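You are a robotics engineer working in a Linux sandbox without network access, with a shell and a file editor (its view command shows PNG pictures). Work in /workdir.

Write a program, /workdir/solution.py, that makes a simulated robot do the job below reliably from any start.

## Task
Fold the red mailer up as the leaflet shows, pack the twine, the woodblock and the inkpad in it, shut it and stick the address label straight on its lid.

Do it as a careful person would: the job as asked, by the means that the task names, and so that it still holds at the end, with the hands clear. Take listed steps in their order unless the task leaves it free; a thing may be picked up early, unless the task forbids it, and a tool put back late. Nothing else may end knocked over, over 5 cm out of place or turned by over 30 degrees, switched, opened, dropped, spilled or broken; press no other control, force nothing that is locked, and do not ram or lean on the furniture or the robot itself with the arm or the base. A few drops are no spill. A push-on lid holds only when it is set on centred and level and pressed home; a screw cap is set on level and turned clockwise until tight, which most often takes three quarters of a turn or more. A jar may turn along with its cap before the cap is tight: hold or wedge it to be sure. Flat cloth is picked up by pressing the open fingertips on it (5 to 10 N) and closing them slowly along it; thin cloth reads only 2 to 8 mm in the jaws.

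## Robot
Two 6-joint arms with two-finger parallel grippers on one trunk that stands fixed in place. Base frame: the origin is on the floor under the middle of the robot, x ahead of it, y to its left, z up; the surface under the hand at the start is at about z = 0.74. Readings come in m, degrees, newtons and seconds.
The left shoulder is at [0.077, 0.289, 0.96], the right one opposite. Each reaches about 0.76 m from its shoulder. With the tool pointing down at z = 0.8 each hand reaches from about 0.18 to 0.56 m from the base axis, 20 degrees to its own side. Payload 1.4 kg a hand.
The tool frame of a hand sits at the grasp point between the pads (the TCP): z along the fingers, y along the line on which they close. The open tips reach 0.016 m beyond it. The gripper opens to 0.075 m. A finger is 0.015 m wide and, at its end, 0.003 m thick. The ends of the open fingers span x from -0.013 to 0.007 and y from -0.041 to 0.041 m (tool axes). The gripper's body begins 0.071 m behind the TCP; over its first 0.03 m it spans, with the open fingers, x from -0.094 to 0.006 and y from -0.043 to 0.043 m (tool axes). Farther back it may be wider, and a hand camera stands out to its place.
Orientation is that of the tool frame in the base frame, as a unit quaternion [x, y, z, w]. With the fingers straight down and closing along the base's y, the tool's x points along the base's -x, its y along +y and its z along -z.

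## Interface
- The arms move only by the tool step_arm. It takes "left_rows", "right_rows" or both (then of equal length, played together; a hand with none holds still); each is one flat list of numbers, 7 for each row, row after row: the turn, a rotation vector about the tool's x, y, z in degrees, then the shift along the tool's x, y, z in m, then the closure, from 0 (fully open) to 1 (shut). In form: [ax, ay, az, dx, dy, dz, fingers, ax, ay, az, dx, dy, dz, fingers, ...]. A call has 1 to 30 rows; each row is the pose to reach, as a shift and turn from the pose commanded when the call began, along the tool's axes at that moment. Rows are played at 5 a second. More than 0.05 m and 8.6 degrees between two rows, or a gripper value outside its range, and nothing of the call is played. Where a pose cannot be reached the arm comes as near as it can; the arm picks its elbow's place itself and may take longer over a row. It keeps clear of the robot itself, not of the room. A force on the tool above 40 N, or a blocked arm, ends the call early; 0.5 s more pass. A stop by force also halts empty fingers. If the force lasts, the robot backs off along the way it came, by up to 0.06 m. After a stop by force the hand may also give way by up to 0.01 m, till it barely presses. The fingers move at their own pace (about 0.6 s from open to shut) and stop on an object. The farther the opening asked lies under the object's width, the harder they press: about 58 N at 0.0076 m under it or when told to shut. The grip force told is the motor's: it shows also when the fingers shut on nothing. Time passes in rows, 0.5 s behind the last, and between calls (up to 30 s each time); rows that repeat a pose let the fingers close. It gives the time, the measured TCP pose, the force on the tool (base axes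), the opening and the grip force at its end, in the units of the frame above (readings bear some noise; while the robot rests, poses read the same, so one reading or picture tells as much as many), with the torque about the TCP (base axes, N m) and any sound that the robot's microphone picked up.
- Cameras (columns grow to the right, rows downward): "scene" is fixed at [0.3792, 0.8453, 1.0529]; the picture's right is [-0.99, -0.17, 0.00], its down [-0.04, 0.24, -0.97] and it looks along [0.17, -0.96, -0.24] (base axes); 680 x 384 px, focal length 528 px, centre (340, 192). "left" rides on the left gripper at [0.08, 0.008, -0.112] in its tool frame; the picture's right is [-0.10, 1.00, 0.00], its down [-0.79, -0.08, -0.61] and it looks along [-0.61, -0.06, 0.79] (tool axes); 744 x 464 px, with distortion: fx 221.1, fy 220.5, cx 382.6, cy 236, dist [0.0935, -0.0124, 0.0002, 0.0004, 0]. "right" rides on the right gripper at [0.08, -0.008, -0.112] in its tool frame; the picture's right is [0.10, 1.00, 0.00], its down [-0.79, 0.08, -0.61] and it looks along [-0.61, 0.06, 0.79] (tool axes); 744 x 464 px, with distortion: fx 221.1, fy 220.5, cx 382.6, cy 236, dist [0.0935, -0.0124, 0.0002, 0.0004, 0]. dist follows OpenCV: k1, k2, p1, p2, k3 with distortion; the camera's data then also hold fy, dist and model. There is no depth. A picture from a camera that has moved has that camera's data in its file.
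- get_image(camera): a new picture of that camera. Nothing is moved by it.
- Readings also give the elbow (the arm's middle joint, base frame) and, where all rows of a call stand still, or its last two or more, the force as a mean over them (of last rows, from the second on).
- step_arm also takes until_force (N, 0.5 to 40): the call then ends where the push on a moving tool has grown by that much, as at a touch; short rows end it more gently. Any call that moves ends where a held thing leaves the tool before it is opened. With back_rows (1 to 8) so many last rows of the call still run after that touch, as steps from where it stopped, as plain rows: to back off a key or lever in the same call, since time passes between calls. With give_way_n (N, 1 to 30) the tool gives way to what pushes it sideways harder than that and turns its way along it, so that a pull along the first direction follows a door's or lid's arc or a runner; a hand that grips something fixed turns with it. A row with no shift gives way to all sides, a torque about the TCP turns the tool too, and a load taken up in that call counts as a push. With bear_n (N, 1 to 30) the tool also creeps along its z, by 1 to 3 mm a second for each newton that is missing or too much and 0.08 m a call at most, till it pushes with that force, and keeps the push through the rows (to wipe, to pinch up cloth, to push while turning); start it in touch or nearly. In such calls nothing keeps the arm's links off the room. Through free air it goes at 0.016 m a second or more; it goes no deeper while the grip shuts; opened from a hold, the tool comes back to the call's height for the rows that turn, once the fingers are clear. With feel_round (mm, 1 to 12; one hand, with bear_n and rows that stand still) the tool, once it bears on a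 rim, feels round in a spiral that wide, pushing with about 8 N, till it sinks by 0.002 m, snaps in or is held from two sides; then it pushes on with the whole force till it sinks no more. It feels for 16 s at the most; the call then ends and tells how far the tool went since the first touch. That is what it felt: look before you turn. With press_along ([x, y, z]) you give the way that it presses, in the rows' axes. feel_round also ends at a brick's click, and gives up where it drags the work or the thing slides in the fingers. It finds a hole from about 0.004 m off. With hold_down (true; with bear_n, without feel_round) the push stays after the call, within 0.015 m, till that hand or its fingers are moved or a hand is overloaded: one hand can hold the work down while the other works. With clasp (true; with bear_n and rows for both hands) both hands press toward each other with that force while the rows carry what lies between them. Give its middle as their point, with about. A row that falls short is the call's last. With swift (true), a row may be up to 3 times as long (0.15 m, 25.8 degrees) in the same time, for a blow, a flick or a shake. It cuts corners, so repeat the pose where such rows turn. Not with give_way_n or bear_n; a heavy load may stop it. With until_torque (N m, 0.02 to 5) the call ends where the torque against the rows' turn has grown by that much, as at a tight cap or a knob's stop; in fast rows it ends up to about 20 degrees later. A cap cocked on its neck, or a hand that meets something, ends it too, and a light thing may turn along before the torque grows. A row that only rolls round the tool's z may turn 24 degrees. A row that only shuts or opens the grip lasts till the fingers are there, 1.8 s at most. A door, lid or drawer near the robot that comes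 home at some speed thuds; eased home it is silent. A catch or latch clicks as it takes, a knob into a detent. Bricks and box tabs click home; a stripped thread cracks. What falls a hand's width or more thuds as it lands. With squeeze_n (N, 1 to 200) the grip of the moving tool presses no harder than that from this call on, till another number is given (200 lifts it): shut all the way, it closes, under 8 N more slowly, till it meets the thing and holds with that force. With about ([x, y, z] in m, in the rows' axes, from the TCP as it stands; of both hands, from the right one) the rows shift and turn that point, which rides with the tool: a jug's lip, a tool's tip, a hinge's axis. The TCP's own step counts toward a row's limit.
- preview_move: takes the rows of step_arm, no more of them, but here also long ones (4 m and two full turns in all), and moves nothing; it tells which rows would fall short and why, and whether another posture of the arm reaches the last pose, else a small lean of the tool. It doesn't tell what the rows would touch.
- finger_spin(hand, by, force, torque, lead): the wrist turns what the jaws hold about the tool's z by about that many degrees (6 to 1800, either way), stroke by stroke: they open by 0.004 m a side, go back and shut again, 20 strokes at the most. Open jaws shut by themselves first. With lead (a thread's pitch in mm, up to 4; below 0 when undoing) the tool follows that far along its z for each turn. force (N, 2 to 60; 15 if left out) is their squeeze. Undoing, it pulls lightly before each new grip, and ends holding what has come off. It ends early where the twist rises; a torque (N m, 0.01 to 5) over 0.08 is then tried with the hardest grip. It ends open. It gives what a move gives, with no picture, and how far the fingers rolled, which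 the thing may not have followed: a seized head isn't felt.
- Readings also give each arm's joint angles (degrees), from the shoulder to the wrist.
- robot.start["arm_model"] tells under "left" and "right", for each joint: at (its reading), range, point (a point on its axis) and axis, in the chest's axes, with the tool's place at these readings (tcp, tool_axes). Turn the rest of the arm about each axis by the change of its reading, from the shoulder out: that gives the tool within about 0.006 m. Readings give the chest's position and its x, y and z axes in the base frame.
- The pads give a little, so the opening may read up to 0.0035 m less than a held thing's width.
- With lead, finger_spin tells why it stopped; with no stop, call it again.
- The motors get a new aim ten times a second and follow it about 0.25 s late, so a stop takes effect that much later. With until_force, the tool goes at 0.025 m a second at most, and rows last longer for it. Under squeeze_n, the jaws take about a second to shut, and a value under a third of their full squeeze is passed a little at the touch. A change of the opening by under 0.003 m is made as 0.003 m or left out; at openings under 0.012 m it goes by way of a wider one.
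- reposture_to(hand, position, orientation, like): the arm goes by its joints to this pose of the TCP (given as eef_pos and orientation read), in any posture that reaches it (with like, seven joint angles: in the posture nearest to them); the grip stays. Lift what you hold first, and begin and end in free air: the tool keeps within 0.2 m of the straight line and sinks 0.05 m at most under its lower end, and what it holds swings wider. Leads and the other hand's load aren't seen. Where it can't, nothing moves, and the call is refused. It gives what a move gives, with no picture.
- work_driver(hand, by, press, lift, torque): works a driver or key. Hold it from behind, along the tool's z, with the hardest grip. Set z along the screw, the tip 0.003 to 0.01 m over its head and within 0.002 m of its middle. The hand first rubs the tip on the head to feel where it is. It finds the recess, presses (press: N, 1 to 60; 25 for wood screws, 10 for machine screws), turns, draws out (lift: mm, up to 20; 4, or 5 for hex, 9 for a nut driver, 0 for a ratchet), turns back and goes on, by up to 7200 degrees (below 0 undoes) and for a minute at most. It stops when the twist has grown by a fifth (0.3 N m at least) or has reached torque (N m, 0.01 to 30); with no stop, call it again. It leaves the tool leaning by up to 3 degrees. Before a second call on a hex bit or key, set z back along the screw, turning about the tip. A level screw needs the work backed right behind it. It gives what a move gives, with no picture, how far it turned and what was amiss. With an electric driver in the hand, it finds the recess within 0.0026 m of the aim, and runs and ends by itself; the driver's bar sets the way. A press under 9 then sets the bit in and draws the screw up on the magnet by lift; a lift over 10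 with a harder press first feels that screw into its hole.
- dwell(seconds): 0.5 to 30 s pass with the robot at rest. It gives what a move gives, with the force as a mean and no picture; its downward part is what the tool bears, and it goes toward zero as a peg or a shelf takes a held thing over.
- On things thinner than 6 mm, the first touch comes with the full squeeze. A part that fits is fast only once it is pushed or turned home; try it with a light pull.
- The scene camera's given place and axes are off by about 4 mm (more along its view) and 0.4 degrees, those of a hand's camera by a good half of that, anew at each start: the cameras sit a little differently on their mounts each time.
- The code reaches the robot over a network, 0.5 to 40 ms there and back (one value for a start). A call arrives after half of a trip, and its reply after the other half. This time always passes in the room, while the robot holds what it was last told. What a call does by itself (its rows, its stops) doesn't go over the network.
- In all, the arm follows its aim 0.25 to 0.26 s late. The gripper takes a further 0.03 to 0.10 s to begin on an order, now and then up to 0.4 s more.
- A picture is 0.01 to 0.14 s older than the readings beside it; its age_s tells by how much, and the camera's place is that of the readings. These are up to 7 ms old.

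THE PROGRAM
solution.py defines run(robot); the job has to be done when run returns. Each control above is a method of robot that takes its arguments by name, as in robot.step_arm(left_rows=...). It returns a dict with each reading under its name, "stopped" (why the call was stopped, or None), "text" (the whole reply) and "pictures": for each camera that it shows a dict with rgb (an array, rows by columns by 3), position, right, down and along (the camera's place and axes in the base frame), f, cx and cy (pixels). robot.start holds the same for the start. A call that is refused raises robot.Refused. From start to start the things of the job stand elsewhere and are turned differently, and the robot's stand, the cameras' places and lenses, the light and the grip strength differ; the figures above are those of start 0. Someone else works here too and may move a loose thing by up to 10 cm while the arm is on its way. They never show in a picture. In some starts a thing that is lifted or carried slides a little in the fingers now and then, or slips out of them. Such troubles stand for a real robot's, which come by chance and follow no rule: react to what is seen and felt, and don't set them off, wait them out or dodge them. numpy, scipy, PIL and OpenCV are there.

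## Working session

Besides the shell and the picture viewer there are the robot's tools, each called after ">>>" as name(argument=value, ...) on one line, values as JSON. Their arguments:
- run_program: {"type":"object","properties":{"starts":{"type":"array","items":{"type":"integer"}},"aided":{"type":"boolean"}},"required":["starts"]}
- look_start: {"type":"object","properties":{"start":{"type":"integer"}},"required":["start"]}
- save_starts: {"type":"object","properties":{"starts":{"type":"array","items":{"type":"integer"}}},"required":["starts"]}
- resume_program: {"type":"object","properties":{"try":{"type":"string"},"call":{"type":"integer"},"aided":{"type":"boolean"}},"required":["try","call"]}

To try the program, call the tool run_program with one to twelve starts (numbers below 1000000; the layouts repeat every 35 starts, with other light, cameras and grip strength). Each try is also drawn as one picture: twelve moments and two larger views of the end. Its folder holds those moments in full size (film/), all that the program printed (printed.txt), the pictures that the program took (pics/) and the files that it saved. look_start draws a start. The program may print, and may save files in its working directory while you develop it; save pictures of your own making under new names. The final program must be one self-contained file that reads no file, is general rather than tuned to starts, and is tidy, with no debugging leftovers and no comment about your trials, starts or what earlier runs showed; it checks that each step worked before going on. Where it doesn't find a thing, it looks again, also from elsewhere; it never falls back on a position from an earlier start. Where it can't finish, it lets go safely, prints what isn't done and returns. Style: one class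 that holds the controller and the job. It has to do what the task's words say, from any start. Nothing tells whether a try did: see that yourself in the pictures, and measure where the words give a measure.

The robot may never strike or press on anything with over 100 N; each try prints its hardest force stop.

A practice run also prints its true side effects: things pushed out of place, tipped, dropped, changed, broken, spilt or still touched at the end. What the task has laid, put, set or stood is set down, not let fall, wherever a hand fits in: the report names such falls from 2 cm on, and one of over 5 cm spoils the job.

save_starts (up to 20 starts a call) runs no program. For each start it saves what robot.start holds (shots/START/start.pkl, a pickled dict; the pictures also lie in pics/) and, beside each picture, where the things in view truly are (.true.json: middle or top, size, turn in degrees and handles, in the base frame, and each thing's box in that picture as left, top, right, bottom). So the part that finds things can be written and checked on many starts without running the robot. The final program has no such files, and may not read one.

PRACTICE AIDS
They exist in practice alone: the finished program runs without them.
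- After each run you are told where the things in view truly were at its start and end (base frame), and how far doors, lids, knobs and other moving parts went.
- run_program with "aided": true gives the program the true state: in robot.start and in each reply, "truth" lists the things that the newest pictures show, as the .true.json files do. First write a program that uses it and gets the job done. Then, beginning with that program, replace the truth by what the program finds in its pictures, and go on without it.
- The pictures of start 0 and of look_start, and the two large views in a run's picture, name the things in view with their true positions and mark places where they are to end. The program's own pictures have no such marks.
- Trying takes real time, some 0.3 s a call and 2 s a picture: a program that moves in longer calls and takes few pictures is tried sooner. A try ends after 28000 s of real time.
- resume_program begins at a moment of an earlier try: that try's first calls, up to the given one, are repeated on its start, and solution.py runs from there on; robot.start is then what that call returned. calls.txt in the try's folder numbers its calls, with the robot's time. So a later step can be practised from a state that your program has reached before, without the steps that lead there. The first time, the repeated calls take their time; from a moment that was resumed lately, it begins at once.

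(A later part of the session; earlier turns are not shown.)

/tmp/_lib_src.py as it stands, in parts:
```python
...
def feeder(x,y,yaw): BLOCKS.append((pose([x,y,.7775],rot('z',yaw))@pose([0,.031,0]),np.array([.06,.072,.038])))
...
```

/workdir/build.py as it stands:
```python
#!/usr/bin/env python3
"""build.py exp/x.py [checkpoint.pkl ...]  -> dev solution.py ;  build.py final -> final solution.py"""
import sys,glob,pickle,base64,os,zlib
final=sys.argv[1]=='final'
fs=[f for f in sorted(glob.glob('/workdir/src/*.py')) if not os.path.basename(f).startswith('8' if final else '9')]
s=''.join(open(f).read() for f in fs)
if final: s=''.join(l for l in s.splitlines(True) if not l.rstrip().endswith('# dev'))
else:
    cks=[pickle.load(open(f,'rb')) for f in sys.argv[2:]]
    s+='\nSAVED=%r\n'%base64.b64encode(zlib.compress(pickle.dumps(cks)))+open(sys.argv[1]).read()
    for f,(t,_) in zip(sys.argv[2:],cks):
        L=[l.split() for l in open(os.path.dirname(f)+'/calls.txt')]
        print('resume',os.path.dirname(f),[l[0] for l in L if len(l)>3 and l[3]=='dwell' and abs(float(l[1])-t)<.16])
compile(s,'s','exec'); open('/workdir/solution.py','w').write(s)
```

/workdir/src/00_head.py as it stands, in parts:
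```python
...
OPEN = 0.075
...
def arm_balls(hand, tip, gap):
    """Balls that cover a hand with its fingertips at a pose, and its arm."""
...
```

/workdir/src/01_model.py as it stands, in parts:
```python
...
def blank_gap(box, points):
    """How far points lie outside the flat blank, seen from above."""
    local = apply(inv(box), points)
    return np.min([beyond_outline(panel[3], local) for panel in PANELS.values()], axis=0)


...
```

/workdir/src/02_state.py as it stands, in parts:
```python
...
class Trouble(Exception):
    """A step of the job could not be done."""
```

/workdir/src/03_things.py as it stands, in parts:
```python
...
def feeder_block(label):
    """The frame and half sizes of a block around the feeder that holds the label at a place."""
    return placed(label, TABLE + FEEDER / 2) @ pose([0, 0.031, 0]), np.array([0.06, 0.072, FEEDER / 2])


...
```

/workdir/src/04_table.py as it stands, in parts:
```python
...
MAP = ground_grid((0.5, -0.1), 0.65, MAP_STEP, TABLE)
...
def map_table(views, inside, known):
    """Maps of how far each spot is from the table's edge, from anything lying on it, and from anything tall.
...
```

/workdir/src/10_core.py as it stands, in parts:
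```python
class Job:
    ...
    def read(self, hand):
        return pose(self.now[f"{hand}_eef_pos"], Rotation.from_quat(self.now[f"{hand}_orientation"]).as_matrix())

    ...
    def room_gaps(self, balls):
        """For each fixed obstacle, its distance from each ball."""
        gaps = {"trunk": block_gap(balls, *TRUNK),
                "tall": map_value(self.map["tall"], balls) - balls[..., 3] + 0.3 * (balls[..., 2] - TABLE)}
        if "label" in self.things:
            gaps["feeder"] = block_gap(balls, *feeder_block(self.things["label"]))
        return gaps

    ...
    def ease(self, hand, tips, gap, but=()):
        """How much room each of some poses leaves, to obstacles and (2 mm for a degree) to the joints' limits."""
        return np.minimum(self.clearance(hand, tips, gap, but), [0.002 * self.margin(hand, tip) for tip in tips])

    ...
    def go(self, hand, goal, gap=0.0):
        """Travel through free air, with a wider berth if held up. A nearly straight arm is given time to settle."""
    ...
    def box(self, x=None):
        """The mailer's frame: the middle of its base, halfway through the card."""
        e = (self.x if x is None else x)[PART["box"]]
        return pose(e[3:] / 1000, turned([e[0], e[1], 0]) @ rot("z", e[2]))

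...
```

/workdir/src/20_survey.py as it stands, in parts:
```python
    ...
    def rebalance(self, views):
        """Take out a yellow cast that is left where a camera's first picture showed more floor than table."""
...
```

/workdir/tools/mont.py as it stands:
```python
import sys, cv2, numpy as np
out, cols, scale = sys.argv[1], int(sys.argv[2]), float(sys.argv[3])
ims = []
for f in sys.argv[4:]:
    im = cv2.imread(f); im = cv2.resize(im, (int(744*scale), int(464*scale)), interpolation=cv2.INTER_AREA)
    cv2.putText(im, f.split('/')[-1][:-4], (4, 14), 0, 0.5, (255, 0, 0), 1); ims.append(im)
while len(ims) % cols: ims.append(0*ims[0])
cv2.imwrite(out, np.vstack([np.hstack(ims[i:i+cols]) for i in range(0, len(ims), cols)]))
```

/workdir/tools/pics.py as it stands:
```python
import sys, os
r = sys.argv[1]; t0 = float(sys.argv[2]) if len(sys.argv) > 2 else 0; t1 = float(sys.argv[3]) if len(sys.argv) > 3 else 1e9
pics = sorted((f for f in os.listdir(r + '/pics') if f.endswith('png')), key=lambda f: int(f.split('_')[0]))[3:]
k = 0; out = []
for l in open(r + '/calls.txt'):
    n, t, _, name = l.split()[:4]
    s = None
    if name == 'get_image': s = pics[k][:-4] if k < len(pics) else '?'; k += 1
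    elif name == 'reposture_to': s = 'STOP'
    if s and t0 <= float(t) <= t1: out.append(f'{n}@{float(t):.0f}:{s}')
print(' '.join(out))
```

View /tmp/a.png

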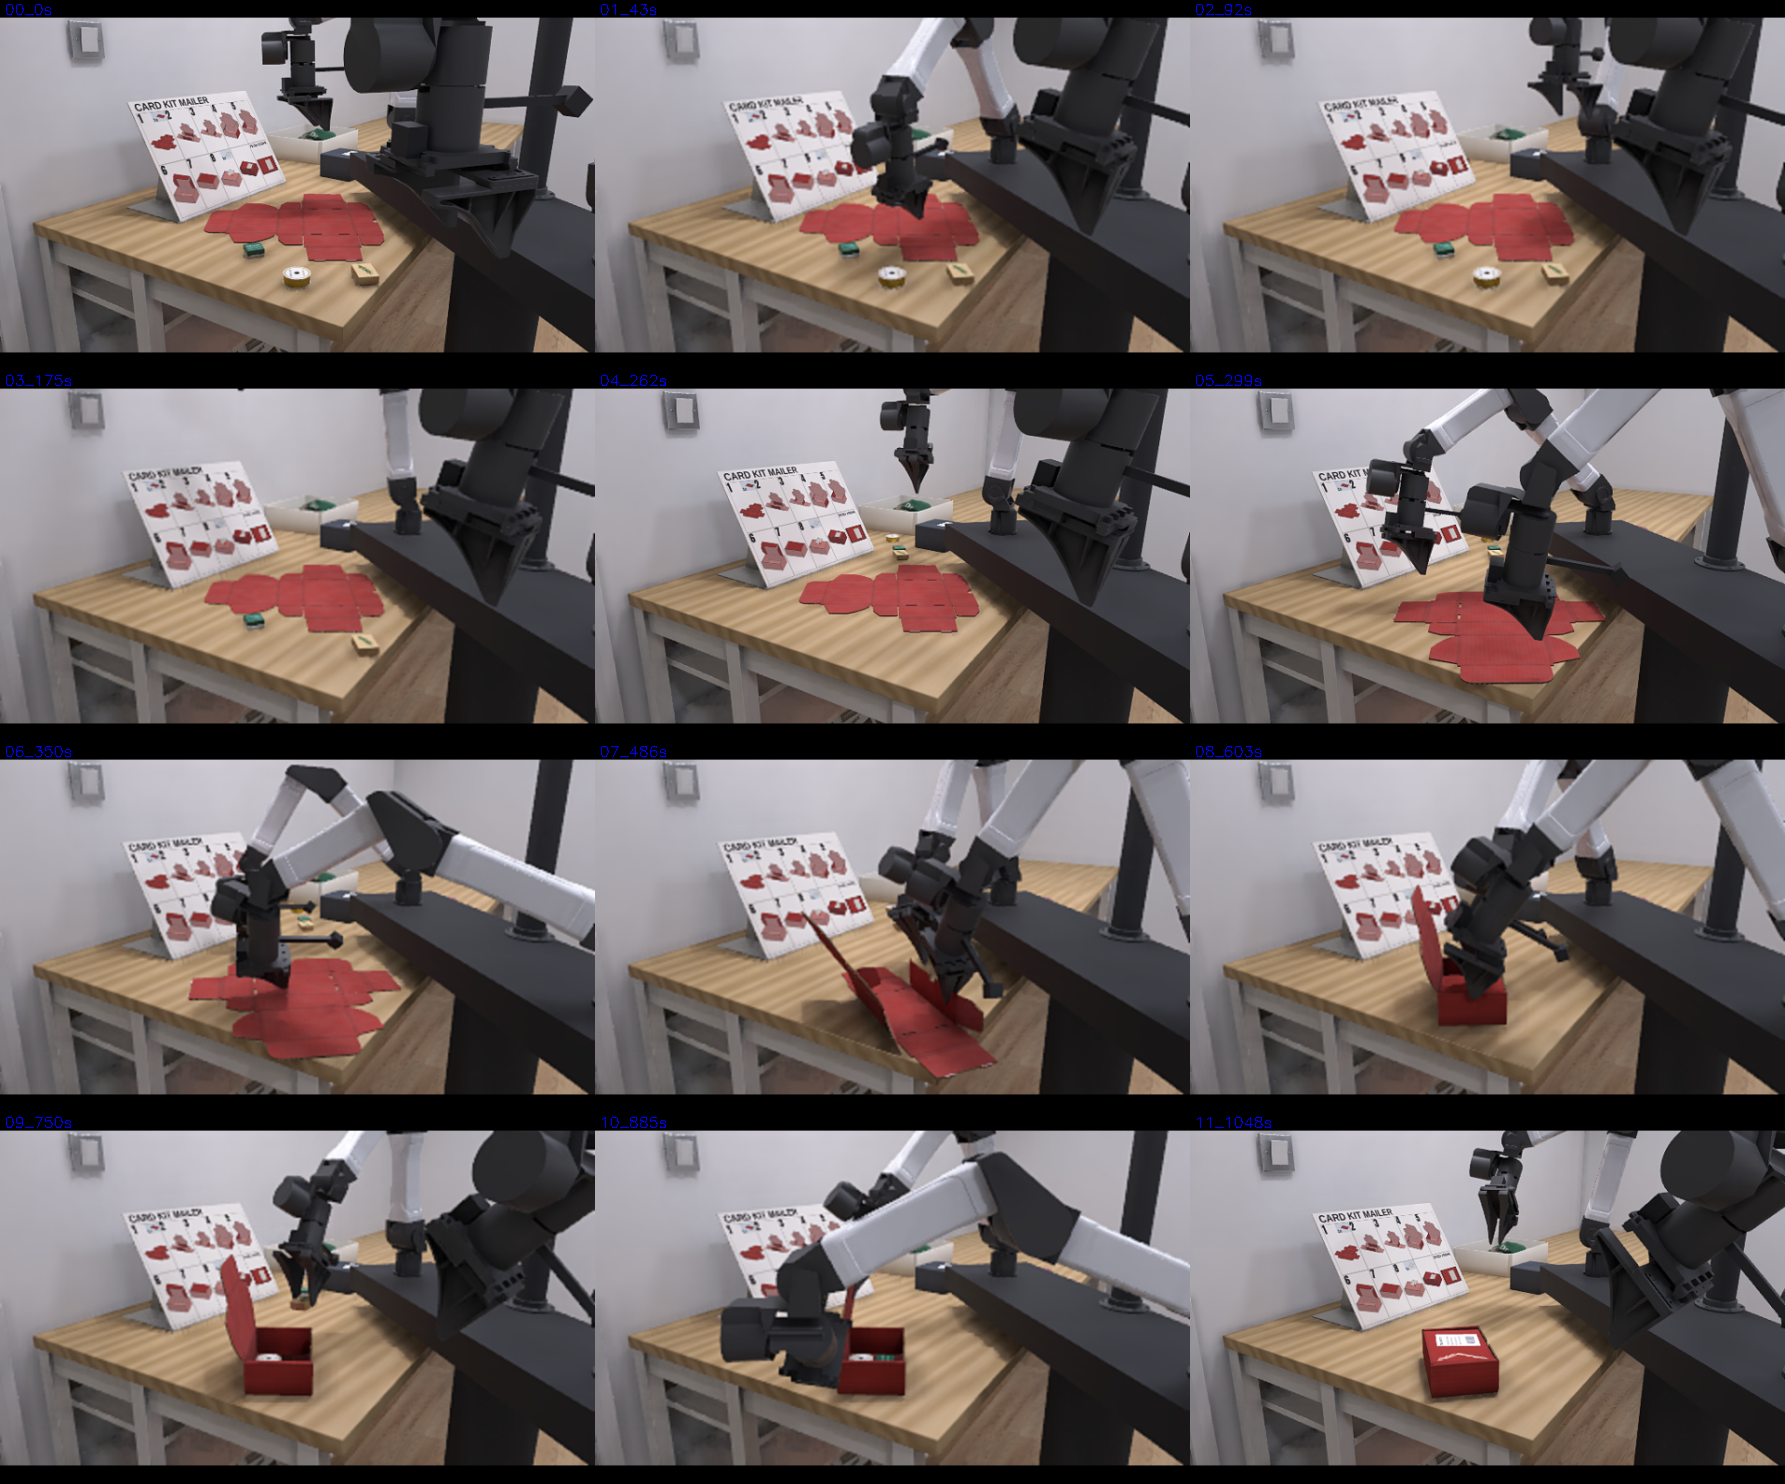

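```bash
cd /workdir && cat src/20_survey.py src/04_table.py; sed -n 150,168p src/10_core.py; P=runs/117_start663/pics; python3 tools/mont.py /tmp/a.png 4 0.55 $(ls $P/*_right.png | sort | sed -n 8,31p); ls runs/117_start698/film runs/113_start628/film; python3 tools/pics.py runs/117_start698 0 160;  python3 tools/pics.py runs/113_start628 0 160
```

```text
    # ------------------------------------------------------------------ finding things

    def watch(self, hand, spot, distance=0.15):
        """Take a picture of a spot with a hand's camera, from where the mailer does not hide it."""
        tips = [pose(spot, hand_axes(heading, lean)) @ pose([-0.02, 0, -distance])
                for heading in range(-150, 151, 30) for lean in (-15, 0, 20, 40, 55)]
        frames, now = panel_frames(self.box(), self.angles()), inv(self.tip(hand))
        eyes = [apply(tip, camera_mount(hand)[:3, 3] - TIP) for tip in tips]
        patch = ground_grid(spot, 0.025, 0.025, spot[2])
        cost = [0.00004 * norm(turn_of(now @ tip)) - 0.02 * unit(eye - spot)[2]
                + 0.05 * (first_hit(frames, eye, patch)[1] < 0.9).mean() for tip, eye in zip(tips, eyes)]
        self.go(hand, tips[np.argmax(self.ease(hand, tips, OPEN).clip(None, 0.02) * 3 - cost)], OPEN)
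        return self.view(hand)

    def flat_panels(self):
        return [name for name in PANELS if all(abs(self.angles()[crease]) < 3 for crease in lineage(name))]

    def level(self, place):
        """The height of what a thing at a place lies on."""
        local = apply(inv(self.box()), [*place[:2], TABLE])
        return TABLE + CARD * any(beyond_outline(PANELS[name][3], local) < 0 for name in self.flat_panels())

    def in_mailer(self, place, half=(0.088, 0.057)):
        local = apply(inv(self.box()), [*place[:2], TABLE])
        return self.seated and (np.abs(local[:2]) < half).all()

    def paint_over(self, view, name):
        """Hide a thing in a picture if it lies where it was last seen, so that it does not spoil a neighbour's look."""
        likeness, place = find_thing(view, name, self.things[name], 0.015, self.level(self.things[name]))
        body = [(*corner, z) for corner in 1.15 * THINGS[name][3][0][0] for z in (0, THINGS[name][0])]
        patch, ring = (project(view, apply(placed(place), part)) for part in (body, np.c_[oval(70, 70), np.zeros(18)]))
        if likeness > 0.65:
            paint(view["rgb"], np.nan_to_num(patch), np.median(sample(view["rgb"], ring[None]), (0, 1)).tolist())

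    def spot(self, view, name, centre, half):
        """A thing's likeness and place in a picture. Finds off the table, or of another thing, are passed over."""
        view, ground = dict(view, rgb=view["rgb"].copy()), (self.level(centre), self.in_mailer(centre))
        for other in GOODS:
            if other != name and other in self.things and not self.in_mailer(self.things[other]):
                self.paint_over(view, other)
        for _ in GOODS:
            likeness, place = find_thing(view, name, np.array(centre), half, *ground)
            self.seen(name, likeness, place)  # dev
            rivals = [1 if self.in_mailer(place) and norm((self.things[other] - place)[:2]) < 0.012
                      else find_thing(view, other, place, 0.012, *ground)[0] for other in GOODS if other != name]
            if map_value(self.map["edge"], place) > -0.06 and likeness > max(rivals):
                return likeness, place
            patch = project(view, apply(placed(place, TABLE + 0.02), np.c_[oval(54, 54), np.zeros(18)]))
            paint(view["rgb"], np.nan_to_num(patch), RED)
        return 0.0, place

    def locate(self, name):
        """Look for a thing where it was last seen, then around there, and then all over its side of the table."""
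        hand, z = self.porter[name], TABLE + THINGS[name][0]
        around = [spot for spot in self.things[name][:2] + 0.09 * cos_sin(np.arange(0, 360, 90)).T
                  if map_value(self.map["edge"], spot) > 0]
        spots = [(0.45, -0.38), (0.28, -0.5), (0.6, -0.4), (0.12, -0.62)]
        if hand == LEFT:
            spots = [self.box()[:2, 3], (0.45, 0.2), (0.3, 0.15), (0.62, 0.2), (0.3, -0.05), (0.58, 0.0)]
        for spot in [self.things[name][:2], *around, *spots]:
            last = self.things[name]
            for distance, half in ((0.16, 0.17), (0.12, 0.06)):
                try:
                    likeness, place = self.spot(self.watch(hand, [*spot, z], distance), name, spot, half)
                except Trouble:
                    break
                if likeness < 0.42:
                    break
                expected = half < 0.1 and norm((place - last)[:2]) < 0.03
                if norm(place[:2] - spot) < 0.04 and likeness > (0.58 if expected else 0.72):
                    self.things[name] = place
                    return
                spot, last = place[:2], place if likeness > 0.72 else last
        raise Trouble(f"the {name} is not to be seen")

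    def rebalance(self, views):
        """Take out a yellow cast that is left where a camera's first picture showed more floor than table."""
        around = MAP[np.abs(blank_gap(self.box(), MAP) - 0.035) < 0.02][None]
        for camera in {view["camera"] for view in views}:
            own = [view for view in views if view["camera"] == camera]
            gains = wood_gains(np.array([sample(view["rgb"], project(view, around)) for view in own])).clip(1)
            self.balance[camera] *= gains
            for view in own:
                view["rgb"] *= gains

    def survey(self):
        """Find the blank, gauge both arms against its outline, and map the table with what lies on it."""
        views = [self.view(camera, picture) for camera, picture in self.robot.start["pictures"].items()]
        self.box_moved(15, 5, (0.42, 0, 0))
        self.park(*HANDS)
        views += [self.view(camera) for camera in (*HANDS, "scene")]
        share, place = find_blank(views[-3:])
        if share < 0.4:
            views = [self.watch(hand, [0.42, 0.1 * SIDE[hand], TABLE], 0.22) for hand in HANDS]
            share, place = find_blank(views)
        if share < 0.4:
            raise Trouble("the flat mailer is not to be seen")
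        self.box_moved(15, 5, place)
        self.fit(views[-3:], 32)
        middle = np.array([0.385, np.clip(place[1], -0.08, 0.06), TABLE])
        for hand in HANDS:
            for x, y, z, heading, lean, tilt in GAUGING:
                side = SIDE[hand]
                self.move(hand, pose(middle + [x, side * y, z], hand_axes(side * heading, lean, side * tilt)), None)
                views.append(self.view(hand))
                self.fit(views[-1:], 20)
            self.park(hand)
        self.say('gauged')  # dev
        for view in views:
            view["pose"] = self.camera_pose(view, self.x)
        self.rebalance(views)
        for name, centre in (*((name, (0.47, 0.15)) for name in GOODS), ("label", (0.38, -0.42))):
            finds = [find_thing(view, name, np.array(centre), 0.33) for view in views[:6]
                     if view["camera"] != OTHER[self.porter[name]]]
            support = [sum(max(likeness - 0.5, 0) for likeness, other in finds
                           if np.hypot(*(other - place)[:2]) < 0.025)
                       for _, place in finds]
            self.things[name] = finds[np.argmax(support)][1]
            self.seen(name, max(support), self.things[name])  # dev
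            if max(support) < 0.55:
                self.locate(name)
        feeder = feeder_block(self.things["label"])[0]
        known = (blank_gap(self.box(), MAP) < 0.02) | (norm(MAP - feeder[:3, 3], axis=-1) < 0.15)
        for name in GOODS:
            known |= norm(MAP[..., :2] - self.things[name][:2], axis=-1) < 0.05
        self.map = map_table(views, np.array([self.box()[:2, 3], *(self.things[name][:2] for name in GOODS)]), known)
        self.show_map(views)  # dev

MAP_STEP = 0.005
MAP = ground_grid((0.5, -0.1), 0.65, MAP_STEP, TABLE)


def map_distance(mask):
    """For each cell of the map, how far away the marked cells are (below 0 among them)."""
    outside, inside = (cv2.distanceTransform(m.astype(np.uint8), cv2.DIST_L2, 5) for m in (~mask, mask))
    return (MAP_STEP * (outside - inside)).clip(-1, 1)


def map_oblong(frame, *half):
    """For each cell of the map, how far away an oblong around a frame is."""
    return norm((np.abs(apply(inv(frame), MAP)[..., :2]) - half).clip(0), axis=-1)


def map_value(layer, points):
    cells = np.rint((np.asarray(points)[..., :2] - MAP[0, 0, :2]) / MAP_STEP).astype(int).clip(0, len(MAP) - 1)
    return layer[cells[..., 1], cells[..., 0]]


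def map_table(views, inside, known):
    """Maps of how far each spot is from the table's edge, from anything lying on it, and from anything tall.

    inside: points that are surely on the table; known: cells under things that are kept track of elsewhere."""
    pictures = np.array([sample(view["rgb"], project(view, MAP)) for view in views])
    wood, card, seen = is_wood(pictures), is_card(pictures), pictures.max(-1) > 85
    warmth = np.log((pictures[..., 1] - pictures[..., 2]).clip(0) + 15)
    best = -np.inf, None
    for turn in np.arange(-60, 60.1, 2):
        total, edges = 0, []
        for normal in (cos_sin(turn), cos_sin(turn - 90)):
            shift = np.rint(2.4 * normal[::-1]).astype(int)
            inner, outer = (lambda a, s=s: np.roll(a, s * shift, (1, 2)) for s in (-1, 1))
            valid = inner(wood) & outer(seen & ~card)
            drop = ((inner(warmth) - outer(warmth)).clip(-0.3, 0.3) * valid).sum(0) / (valid.sum(0) + 1.5)
            depth = MAP[..., :2] @ normal - (inside @ normal).min()
            near = (depth > -0.35) & (depth < -0.01)
            votes = np.bincount((-depth[near] / 0.01).astype(int), drop[near])
            total += votes.max()
            edges.append(depth + 0.01 * (votes.argmax() + 0.5))
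        if total > best[0]:
            best = total, np.min(edges, 0)
    edge = best[1]
    covered = (wood.sum(0) < 0.15 * seen.sum(0)) & (edge > 0.02) & ~known
    tall = covered & (is_paper(pictures).sum(0) > 0.3 * seen.sum(0))
    low, tall = (cv2.morphologyEx(m.astype(np.uint8), cv2.MORPH_OPEN, disc(5)) > 0 for m in (covered, tall))
    return {"edge": edge, "low": map_distance(low), "tall": map_distance(tall)}



    def clearance(self, hand, tips, gap, but=(), load=(-0.03, 0.0)):
        """For each pose, the arm's least distance from an obstacle. load: how far ahead a held ball is, its radius."""
        balls = np.array([[*arm_balls(hand, tip, gap), [*apply(tip, [0, 0, load[0]]), load[1]]] for tip in tips])
        return np.min([gaps for name, gaps in self.gaps(hand, balls).items() if name not in but], axis=0).min(1)

    def ease(self, hand, tips, gap, but=()):
        """How much room each of some poses leaves, to obstacles and (2 mm for a degree) to the joints' limits."""
        return np.minimum(self.clearance(hand, tips, gap, but), [0.002 * self.margin(hand, tip) for tip in tips])

    def route(self, hand, goal, gap, berth=0.025, **options):
        """Fingertip poses along a short way to a goal that gives all that is known a berth, narrower if need be.

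        Ways grow from both ends through random postures, the nearest first, until two of them meet."""
        def tips_at(*postures):
            return np.array([true_tool(hand, self.x[PART[hand]], q) @ pose(TIP) for q in postures])

        def trace(a, b):
            return tips_at(*np.linspace(a, b, int(np.abs((b - a) * JOINT_LEVER).sum() / 2) + 2)[1:])
runs/113_start628/film:
00_0s.png
01_36s.png
02_75s.png
03_129s.png
04_194s.png
05_277s.png
06_314s.png
07_409s.png
08_537s.png
09_629s.png
10_704s.png
11_790s.png

runs/117_start698/film:
00_0s.png
01_37s.png
02_82s.png
03_159s.png
04_201s.png
05_231s.png
06_322s.png
07_445s.png
08_568s.png
09_706s.png
10_831s.png
11_970s.png
3@5:003_left 4@5:004_right 5@5:005_scene 7@8:007_left 9@10:010_left 11@12:012_left 13@14:014_left 15@16:017_left 17@18:019_left 19@22:022_left 21@25:024_left 24@33:028_right 26@35:030_right 28@37:033_right 30@39:035_right 32@41:037_right 34@43:040_right 36@46:042_right 38@50:045_right 41@63:049_right 44@76:054_right 46@79:056_right 61@122:076_right 63@129:079_right 76@150:094_right 78@157:096_right
3@9:004_left 4@9:005_right 5@9:006_scene 7@12:008_left 9@14:011_left 11@16:013_left 13@18:015_left 15@21:018_left 17@23:020_left 19@26:023_left 21@30:025_left 24@37:029_right 26@39:031_right 28@41:034_right 30@43:036_right 32@46:038_right 34@48:041_right 36@51:043_right 38@55:046_right 41@69:051_right 43@72:053_right 45@75:056_right 47@80:058_right 49@84:061_right 51@88:063_right 53@94:066_right 55@97:068_right 57@102:071_right 59@107:073_right 61@113:076_right 63@117:078_right 65@122:081_right 67@125:083_right 69@129:086_right 71@131:088_right 73@136:091_right 75@139:093_right 78@151:097_right 80@154:100_right
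```

View /tmp/a.png

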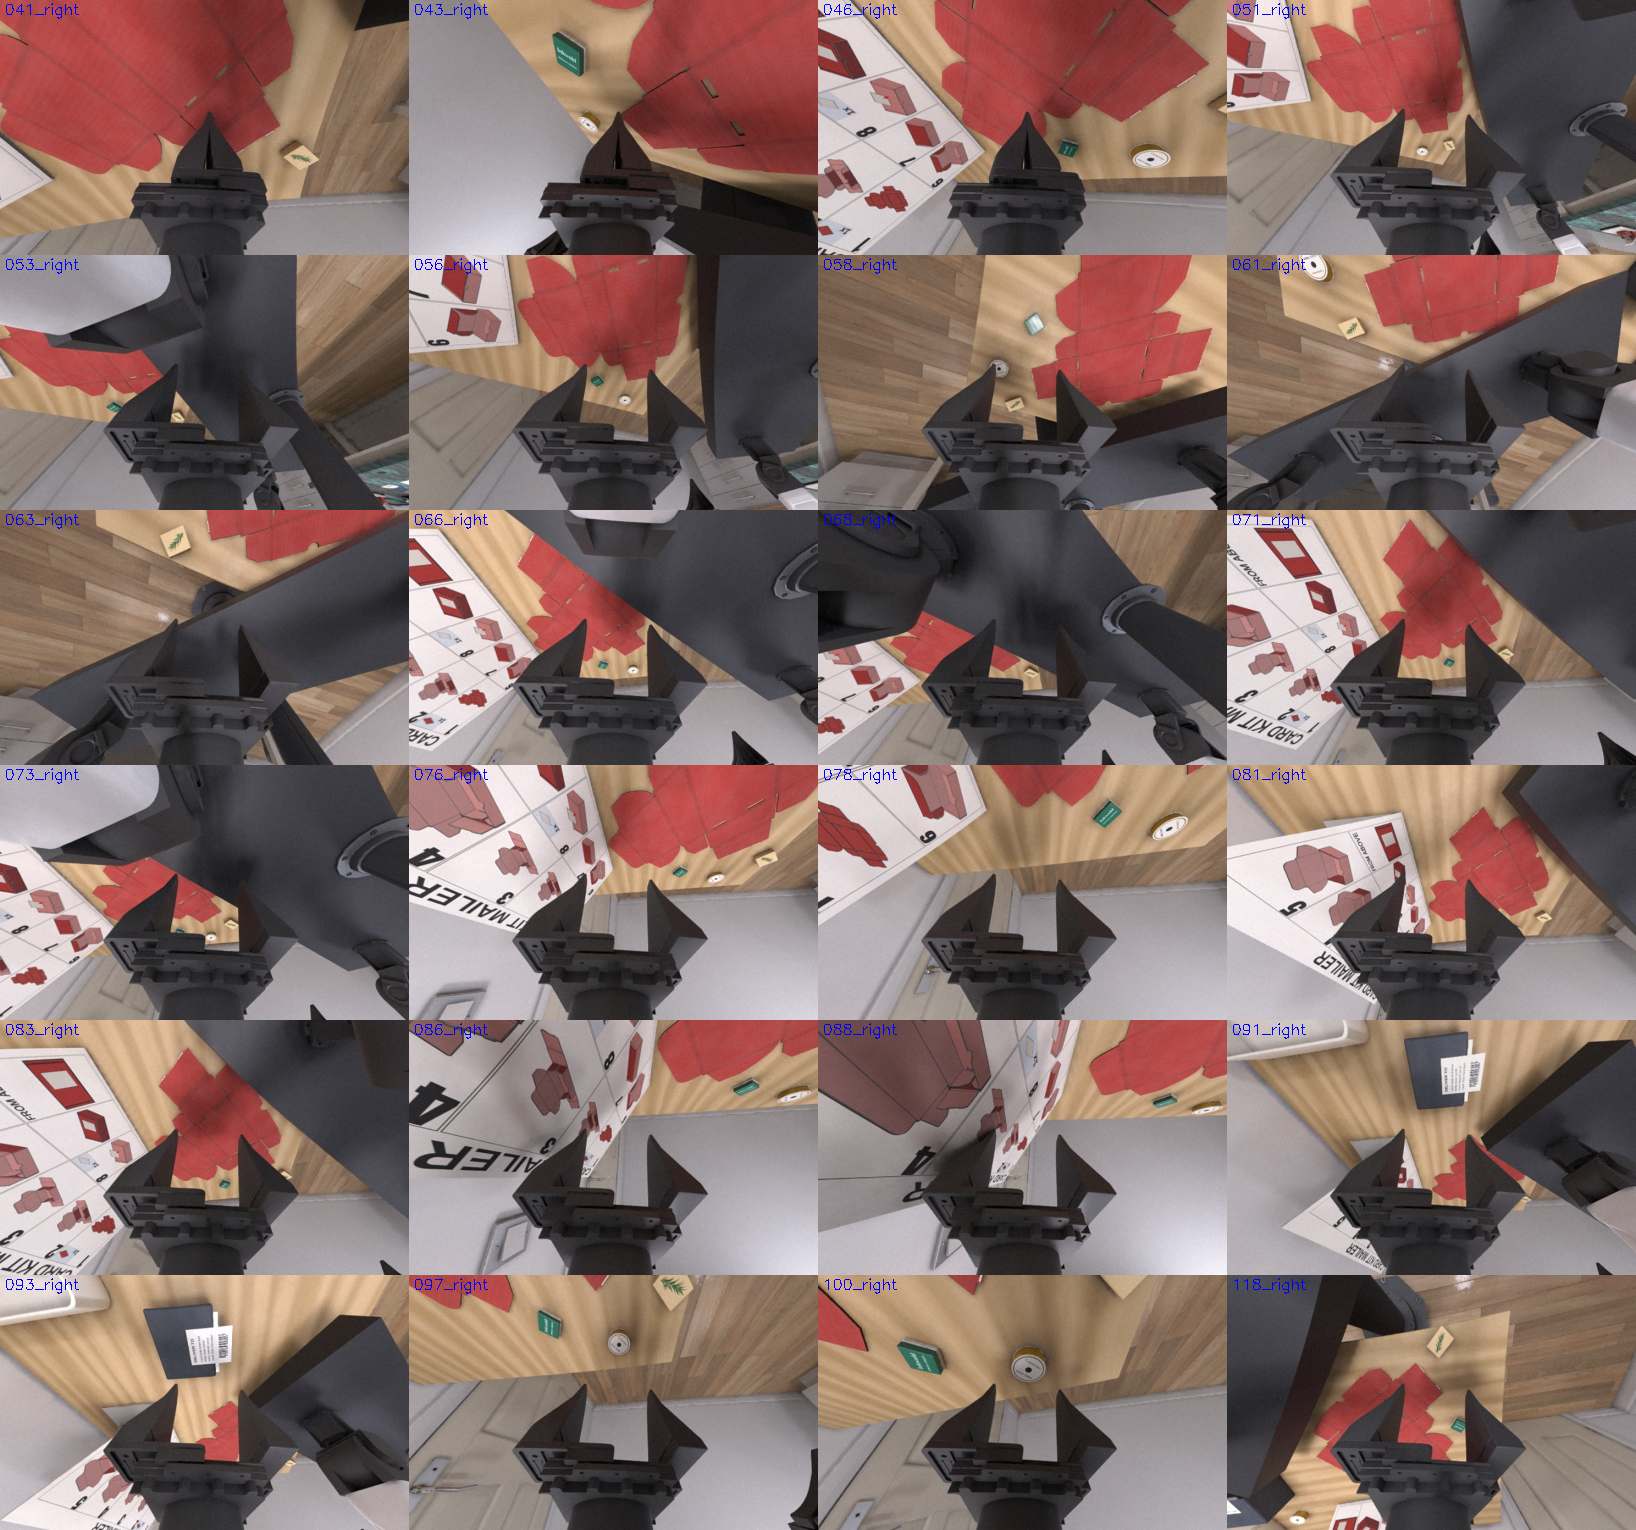

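```bash
cd /workdir && python3 - <<'E'
f='src/20_survey.py'; s=open(f).read()
def sub(a,b):
    global s
    assert s.count(a)==1,a; s=s.replace(a,b)
sub('''        self.go(hand, tips[np.argmax(self.ease(hand, tips, OPEN).clip(None, 0.02) * 3 - cost)], OPEN)
''','''        tip = tips[np.argmax(self.ease(hand, tips, OPEN).clip(None, 0.02) * 3 - cost)]
        if self.room_gaps(arm_balls(hand, tip, OPEN))["tall"].min() < -0.005:
            raise Trouble(f"something tall leaves the {hand} hand no room to look")
        self.go(hand, tip, OPEN)
''')
sub('''        self.rebalance(views)
        for name''','''        self.rebalance(views)
        known = blank_gap(self.box(), MAP) < 0.02
        for name''')
sub('''            if max(support) < 0.55:
''','''            if max(support) < 0.55:
                self.map["tall"] = map_table(views, self.box()[None, :2, 3], known)["tall"]
''')
sub('''        feeder = feeder_block(self.things["label"])[0]
        known = (blank_gap(self.box(), MAP) < 0.02) | (norm(MAP - feeder[:3, 3], axis=-1) < 0.15)
''','''        known |= norm(MAP - feeder_block(self.things["label"])[0][:3, 3], axis=-1) < 0.15
''')
open(f,'w').write(s)
E
grep -n "self.watch(" src/*.py; cat exp/to1.py; python3 build.py exp/to1.py
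```

```text
src/20_survey.py:68:                    likeness, place = self.spot(self.watch(hand, [*spot, z], distance), name, spot, half)
src/20_survey.py:98:            views = [self.watch(hand, [0.42, 0.1 * SIDE[hand], TABLE], 0.22) for hand in HANDS]
src/50_shut.py:315:        view = self.watch(LEFT, self.label_spot()[:3, 3], 0.1)
def experiment(j): j.chain(1)
```

>>> run_program(starts=[663,628], aided=true)

```text
start 663: the program ran to its end; ended at 142 s after 79 calls; force stops 0; side effects: none; picture: runs/122_start663/film.png
truly, at the start (base frame, m): red mailer middle [0.284, -0.236, 0.741], turned -103.0 degrees; twine middle [0.422, 0.033, 0.749], turned 81.0 degrees; red mailer inside top [0.288, -0.237, 0.743], turned -103.0 degrees; woodblock middle [0.305, 0.047, 0.749], turned 85.0 degrees; inkpad middle [0.477, -0.094, 0.749], turned -172.0 degrees; address label middle [0.079, -0.589, 0.815], turned -140.0 degrees; red mailer right outer wall middle [0.258, -0.351, 0.741], turned to -0.0 degrees (shut 90.0, open 0.0); red mailer right wall top middle [0.251, -0.382, 0.741], turned to 0.0 degrees (shut 90.0, open 0.0); red mailer right back ear middle [0.342, -0.362, 0.741], turned to 0.0 degrees (shut 90.0, open 0.0); red mailer right inner wall middle [0.243, -0.413, 0.741], turned to 0.0 degrees (shut 90.0, open 0.0); red mailer right front ear middle [0.178, -0.324, 0.741], turned to -0.0 degrees (shut 90.0, open 0.0); red mailer back wall middle [0.368, -0.256, 0.741], turned to -0.0 degrees (shut 90.0, open 0.0); red mailer front wall middle [0.201, -0.217, 0.741], turned to 0.0 degrees (shut 90.0, open 0.0); red mailer right lid wing middle [0.428, -0.37, 0.741], turned to 0.0 degrees (shut 90.0, open 0.0); red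 mailer lid middle [0.449, -0.274, 0.741], turned to -0.0 degrees (shut 90.0, open 0.0); red mailer left outer wall middle [0.311, -0.122, 0.741], turned to -0.0 degrees (shut 90.0, open 0.0)
truly, at the end (base frame, m): red mailer middle [0.284, -0.236, 0.741], turned -103.0 degrees; twine middle [0.422, 0.033, 0.749], turned 81.0 degrees; red mailer inside top [0.288, -0.237, 0.743], turned -103.0 degrees; woodblock middle [0.305, 0.047, 0.749], turned 85.0 degrees; inkpad middle [0.477, -0.094, 0.749], turned -172.0 degrees; address label middle [0.079, -0.589, 0.815], turned -140.0 degrees; label feeder middle [0.107, -0.622, 0.777], turned -140.0 degrees; red mailer right inner wall middle [0.243, -0.413, 0.741], turned to 0.0 degrees (shut 90.0, open 0.0); red mailer right wall top middle [0.251, -0.382, 0.741], turned to 0.0 degrees (shut 90.0, open 0.0); red mailer right front ear middle [0.178, -0.324, 0.741], turned to -0.0 degrees (shut 90.0, open 0.0); folded red t-shirt middle [-0.177, -0.664, 0.771], turned -134.0 degrees; folded red t-shirt middle [-0.167, -0.669, 0.75], turned -136.0 degrees; red mailer right outer wall middle [0.258, -0.351, 0.741], turned to -0.0 degrees (shut 90.0, open 0.0); red mailer right back ear middle [0.342, -0.362, 0.741], turned to 0.0 degrees (shut 90.0, open 0.0); green t-shirt middle [0.12, -0.97, 0.774], its own corners (two of the hem, then the upper outer ends) [[0.089, -0.956, 0.753], [0.103, -0.979, 0.745], [0.1, -1.073, 0.745], [0.171, -0.881, 0.746]], the middle of its top edge [0.163, -0.989, 0.746], 21% lying open; red mailer front wall middle [0.201, -0.217, 0.741], turned to 0.0 degrees (shut 90.0, open 0.0)
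truly, parts that move: red mailer right outer wall turns from 90 (shut) to 0 (open) degrees: -0 at the start, -0 to -0 on the way, -0 at the end; red mailer right wall top turns from 90 (shut) to 0 (open) degrees: 0 at the start, 0 to 0 on the way, 0 at the end; red mailer right back ear turns from 90 (shut) to 0 (open) degrees: 0 at the start, 0 to 0 on the way, 0 at the end; red mailer right inner wall turns from 90 (shut) to 0 (open) degrees: 0 at the start, 0 to 0 on the way, 0 at the end; red mailer right front ear turns from 90 (shut) to 0 (open) degrees: -0 at the start, -0 to -0 on the way, -0 at the end; red mailer back wall turns from 90 (shut) to 0 (open) degrees: -0 at the start, -0 to -0 on the way, -0 at the end; red mailer front wall turns from 90 (shut) to 0 (open) degrees: 0 at the start, 0 to 0 on the way, 0 at the end; red mailer right lid wing turns from 90 (shut) to 0 (open) degrees: 0 at the start, 0 to 0 on the way, 0 at the end

start 628: the program ran to its end; ended at 149 s after 79 calls; force stops 0; side effects: none; picture: runs/122_start628/film.png
truly, at the start (base frame, m): red mailer middle [0.284, -0.236, 0.741], turned -103.0 degrees; twine middle [0.422, 0.033, 0.749], turned 81.0 degrees; red mailer inside top [0.288, -0.237, 0.743], turned -103.0 degrees; woodblock middle [0.305, 0.047, 0.749], turned 85.0 degrees; inkpad middle [0.477, -0.094, 0.749], turned -172.0 degrees; red mailer right wall top middle [0.251, -0.382, 0.741], turned to 0.0 degrees (shut 90.0, open 0.0); red mailer right outer wall middle [0.258, -0.351, 0.741], turned to -0.0 degrees (shut 90.0, open 0.0); red mailer left inner wall middle [0.325, -0.059, 0.741], turned to 0.0 degrees (shut 90.0, open 0.0); red mailer left wall top middle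 [0.318, -0.09, 0.741], turned to 0.0 degrees (shut 90.0, open 0.0); red mailer right inner wall middle [0.243, -0.413, 0.741], turned to 0.0 degrees (shut 90.0, open 0.0); red mailer left front ear middle [0.227, -0.11, 0.741], turned to -0.0 degrees (shut 90.0, open 0.0); red mailer right back ear middle [0.342, -0.362, 0.741], turned to 0.0 degrees (shut 90.0, open 0.0); red mailer left outer wall middle [0.311, -0.122, 0.741], turned to -0.0 degrees (shut 90.0, open 0.0); red mailer right front ear middle [0.178, -0.324, 0.741], turned to -0.0 degrees (shut 90.0, open 0.0); red mailer back wall middle [0.368, -0.256, 0.741], turned to -0.0 degrees (shut 90.0, open 0.0); red mailer left back ear middle [0.391, -0.148, 0.741], turned to 0.0 degrees (shut 90.0, open 0.0)
truly, at the end (base frame, m): red mailer middle [0.284, -0.236, 0.741], turned -103.0 degrees; twine middle [0.422, 0.033, 0.749], turned 81.0 degrees; red mailer inside top [0.288, -0.237, 0.743], turned -103.0 degrees; woodblock middle [0.305, 0.047, 0.749], turned 85.0 degrees; inkpad middle [0.477, -0.094, 0.749], turned -172.0 degrees; address label middle [0.079, -0.589, 0.815], turned -140.0 degrees; label feeder middle [0.107, -0.622, 0.777], turned -140.0 degrees; red mailer right inner wall middle [0.243, -0.413, 0.741], turned to 0.0 degrees (shut 90.0, open 0.0); red mailer right wall top middle [0.251, -0.382, 0.741], turned to 0.0 degrees (shut 90.0, open 0.0); red mailer right front ear middle [0.178, -0.324, 0.741], turned to -0.0 degrees (shut 90.0, open 0.0); red mailer right outer wall middle [0.258, -0.351, 0.741], turned to -0.0 degrees (shut 90.0, open 0.0); red mailer right back ear middle [0.342, -0.362, 0.741], turned to 0.0 degrees (shut 90.0, open 0.0); folded red t-shirt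 middle [-0.177, -0.664, 0.771], turned -134.0 degrees; folded red t-shirt middle [-0.167, -0.669, 0.75], turned -136.0 degrees; red mailer front wall middle [0.201, -0.217, 0.741], turned to 0.0 degrees (shut 90.0, open 0.0); red mailer right lid wing middle [0.428, -0.37, 0.741], turned to 0.0 degrees (shut 90.0, open 0.0)
truly, parts that move: red mailer right wall top turns from 90 (shut) to 0 (open) degrees: 0 at the start, 0 to 0 on the way, 0 at the end; red mailer right outer wall turns from 90 (shut) to 0 (open) degrees: -0 at the start, -0 to -0 on the way, -0 at the end; red mailer left inner wall turns from 90 (shut) to 0 (open) degrees: 0 at the start, 0 to 0 on the way, 0 at the end; red mailer left wall top turns from 90 (shut) to 0 (open) degrees: 0 at the start, 0 to 0 on the way, 0 at the end; red mailer right inner wall turns from 90 (shut) to 0 (open) degrees: 0 at the start, 0 to 0 on the way, 0 at the end; red mailer left front ear turns from 90 (shut) to 0 (open) degrees: -0 at the start, -0 to -0 on the way, -0 at the end; red mailer right back ear turns from 90 (shut) to 0 (open) degrees: 0 at the start, 0 to 0 on the way, 0 at the end; red mailer left outer wall turns from 90 (shut) to 0 (open) degrees: -0 at the start, -0 to -0 on the way, -0 at the end
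```

```bash
cd /workdir; for r in runs/122*; do echo $r; cut -c1-130 $r/log.txt; done; python3 tools/mont.py /tmp/a.png 2 1 runs/122_start663/film/00* $(ls runs/122_start663/film/* | tail -1) runs/122_start628/film/00* $(ls runs/122_start628/film/* | tail -1); python3 build.py final
```

```text
runs/122_start628
[0] ===== 0 find the things real 0
[60] gauged:  |box [284 -236 -103 0] 
[60]  seen twine 1.08 [418 27] err [-5 -6] 0 z749 tilt0
[60]  seen woodblock 1.14 [302 44] err [-3 -3] -1 z749 tilt0
[60]  seen inkpad 1.21 [472 -100] err [-6 -7] -4 z749 tilt0
[60]  seen label 0.32 [227 -240] err [148 349] -133 z815 tilt0
[71]  seen label 0.57 [208 -123] err [128 466] -128 z815 tilt0
[74]  seen label 0.52 [206 -134] err [127 455] -139 z815 tilt0
[78]  seen label 0.66 [467 -70] err [388 518] 7 z815 tilt0
[82]  seen label 0.51 [533 -54] err [454 535] 26 z815 tilt0
[87]  seen label 0.56 [205 14] err [126 602] -126 z815 tilt0
[90]  seen label 0.57 [211 -49] err [132 540] -174 z815 tilt0
[96]  seen label 0.62 [29 -177] err [-50 412] -96 z815 tilt0
[100]  seen label 0.66 [-7 -212] err [-86 377] -94 z815 tilt0
[106]  seen label 0.60 [80 -202] err [1 386] -96 z815 tilt0
[111]  seen label 0.63 [8 -183] err [-71 406] -96 z815 tilt0
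[117]  seen label 0.53 [564 -224] err [485 365] 131 z815 tilt0
[121]  seen label 0.54 [536 -268] err [457 321] -94 z815 tilt0
[126]  seen label 0.59 [439 -314] err [360 275] -177 z815 tilt0
[129]  seen label 0.51 [430 -360] err [351 229] -67 z815 tilt0
[134]  seen label 0.52 [534 -454] err [455 135] -121 z815 tilt0
[137]  seen label 0.48 [482 -412] err [402 177] -151 z815 tilt0
[137]  seen label 0.48 [482 -412] err [402 177] -150 z815 tilt0
[142]  seen label 0.76 [74 -592] err [-6 -3] 1 z815 tilt0
[145]  seen label 0.80 [74 -592] err [-6 -3] 1 z815 tilt0
[149] END real 186:   
  rel twi [-293 74 9] -176 t0 woo [-280 -43 9] -172 t0 ink [-182 156 9] -69 t0 add [390 -120 75] -37 t0
runs/122_start663
[0] ===== 0 find the things real 0
[56] gauged:  |box [284 -236 -103 0] 
[56]  seen twine 1.14 [420 29] err [-2 -4] 0 z749 tilt0
[56]  seen woodblock 1.48 [302 43] err [-3 -4] -2 z749 tilt0
[56]  seen inkpad 1.16 [474 -99] err [-3 -5] -4 z749 tilt0
[56]  seen label 0.33 [228 -244] err [150 344] -134 z815 tilt0
[67]  seen label 0.58 [380 -81] err [301 508] 9 z815 tilt0
[71]  seen label 0.51 [338 -133] err [259 456] -37 z815 tilt0
[75]  seen label 0.63 [234 -166] err [155 422] -126 z815 tilt0
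[78]  seen label 0.58 [206 -217] err [127 372] -37 z815 tilt0
[81]  seen label 0.65 [121 -216] err [42 373] -38 z815 tilt0
[84]  seen label 0.59 [119 -265] err [40 324] -37 z815 tilt0
[89]  seen label 0.60 [-17 -105] err [-96 484] -96 z815 tilt0
[94]  seen label 0.61 [-26 -177] err [-106 412] -92 z815 tilt0
[99]  seen label 0.60 [86 -211] err [7 378] -96 z815 tilt0
[104]  seen label 0.64 [15 -195] err [-64 394] -94 z815 tilt0
[110]  seen label 0.54 [570 -224] err [491 365] 131 z815 tilt0
[114]  seen label 0.54 [540 -263] err [461 326] -92 z815 tilt0
[119]  seen label 0.52 [214 -354] err [135 234] -127 z815 tilt0
[123]  seen label 0.56 [204 -276] err [125 312] -126 z815 tilt0
[127]  seen label 0.52 [519 -298] err [440 291] -126 z815 tilt0
[130]  seen label 0.53 [466 -228] err [388 361] -126 z815 tilt0
[136]  seen label 0.82 [78 -592] err [-1 -3] 1 z815 tilt0
[139]  seen label 0.81 [76 -592] err [-3 -3] 1 z815 tilt0
[142] END real 184:   
  rel twi [-293 74 9] -176 t0 woo [-280 -43 9] -172 t0 ink [-182 156 9] -69 t0 add [390 -120 75] -37 t0
```

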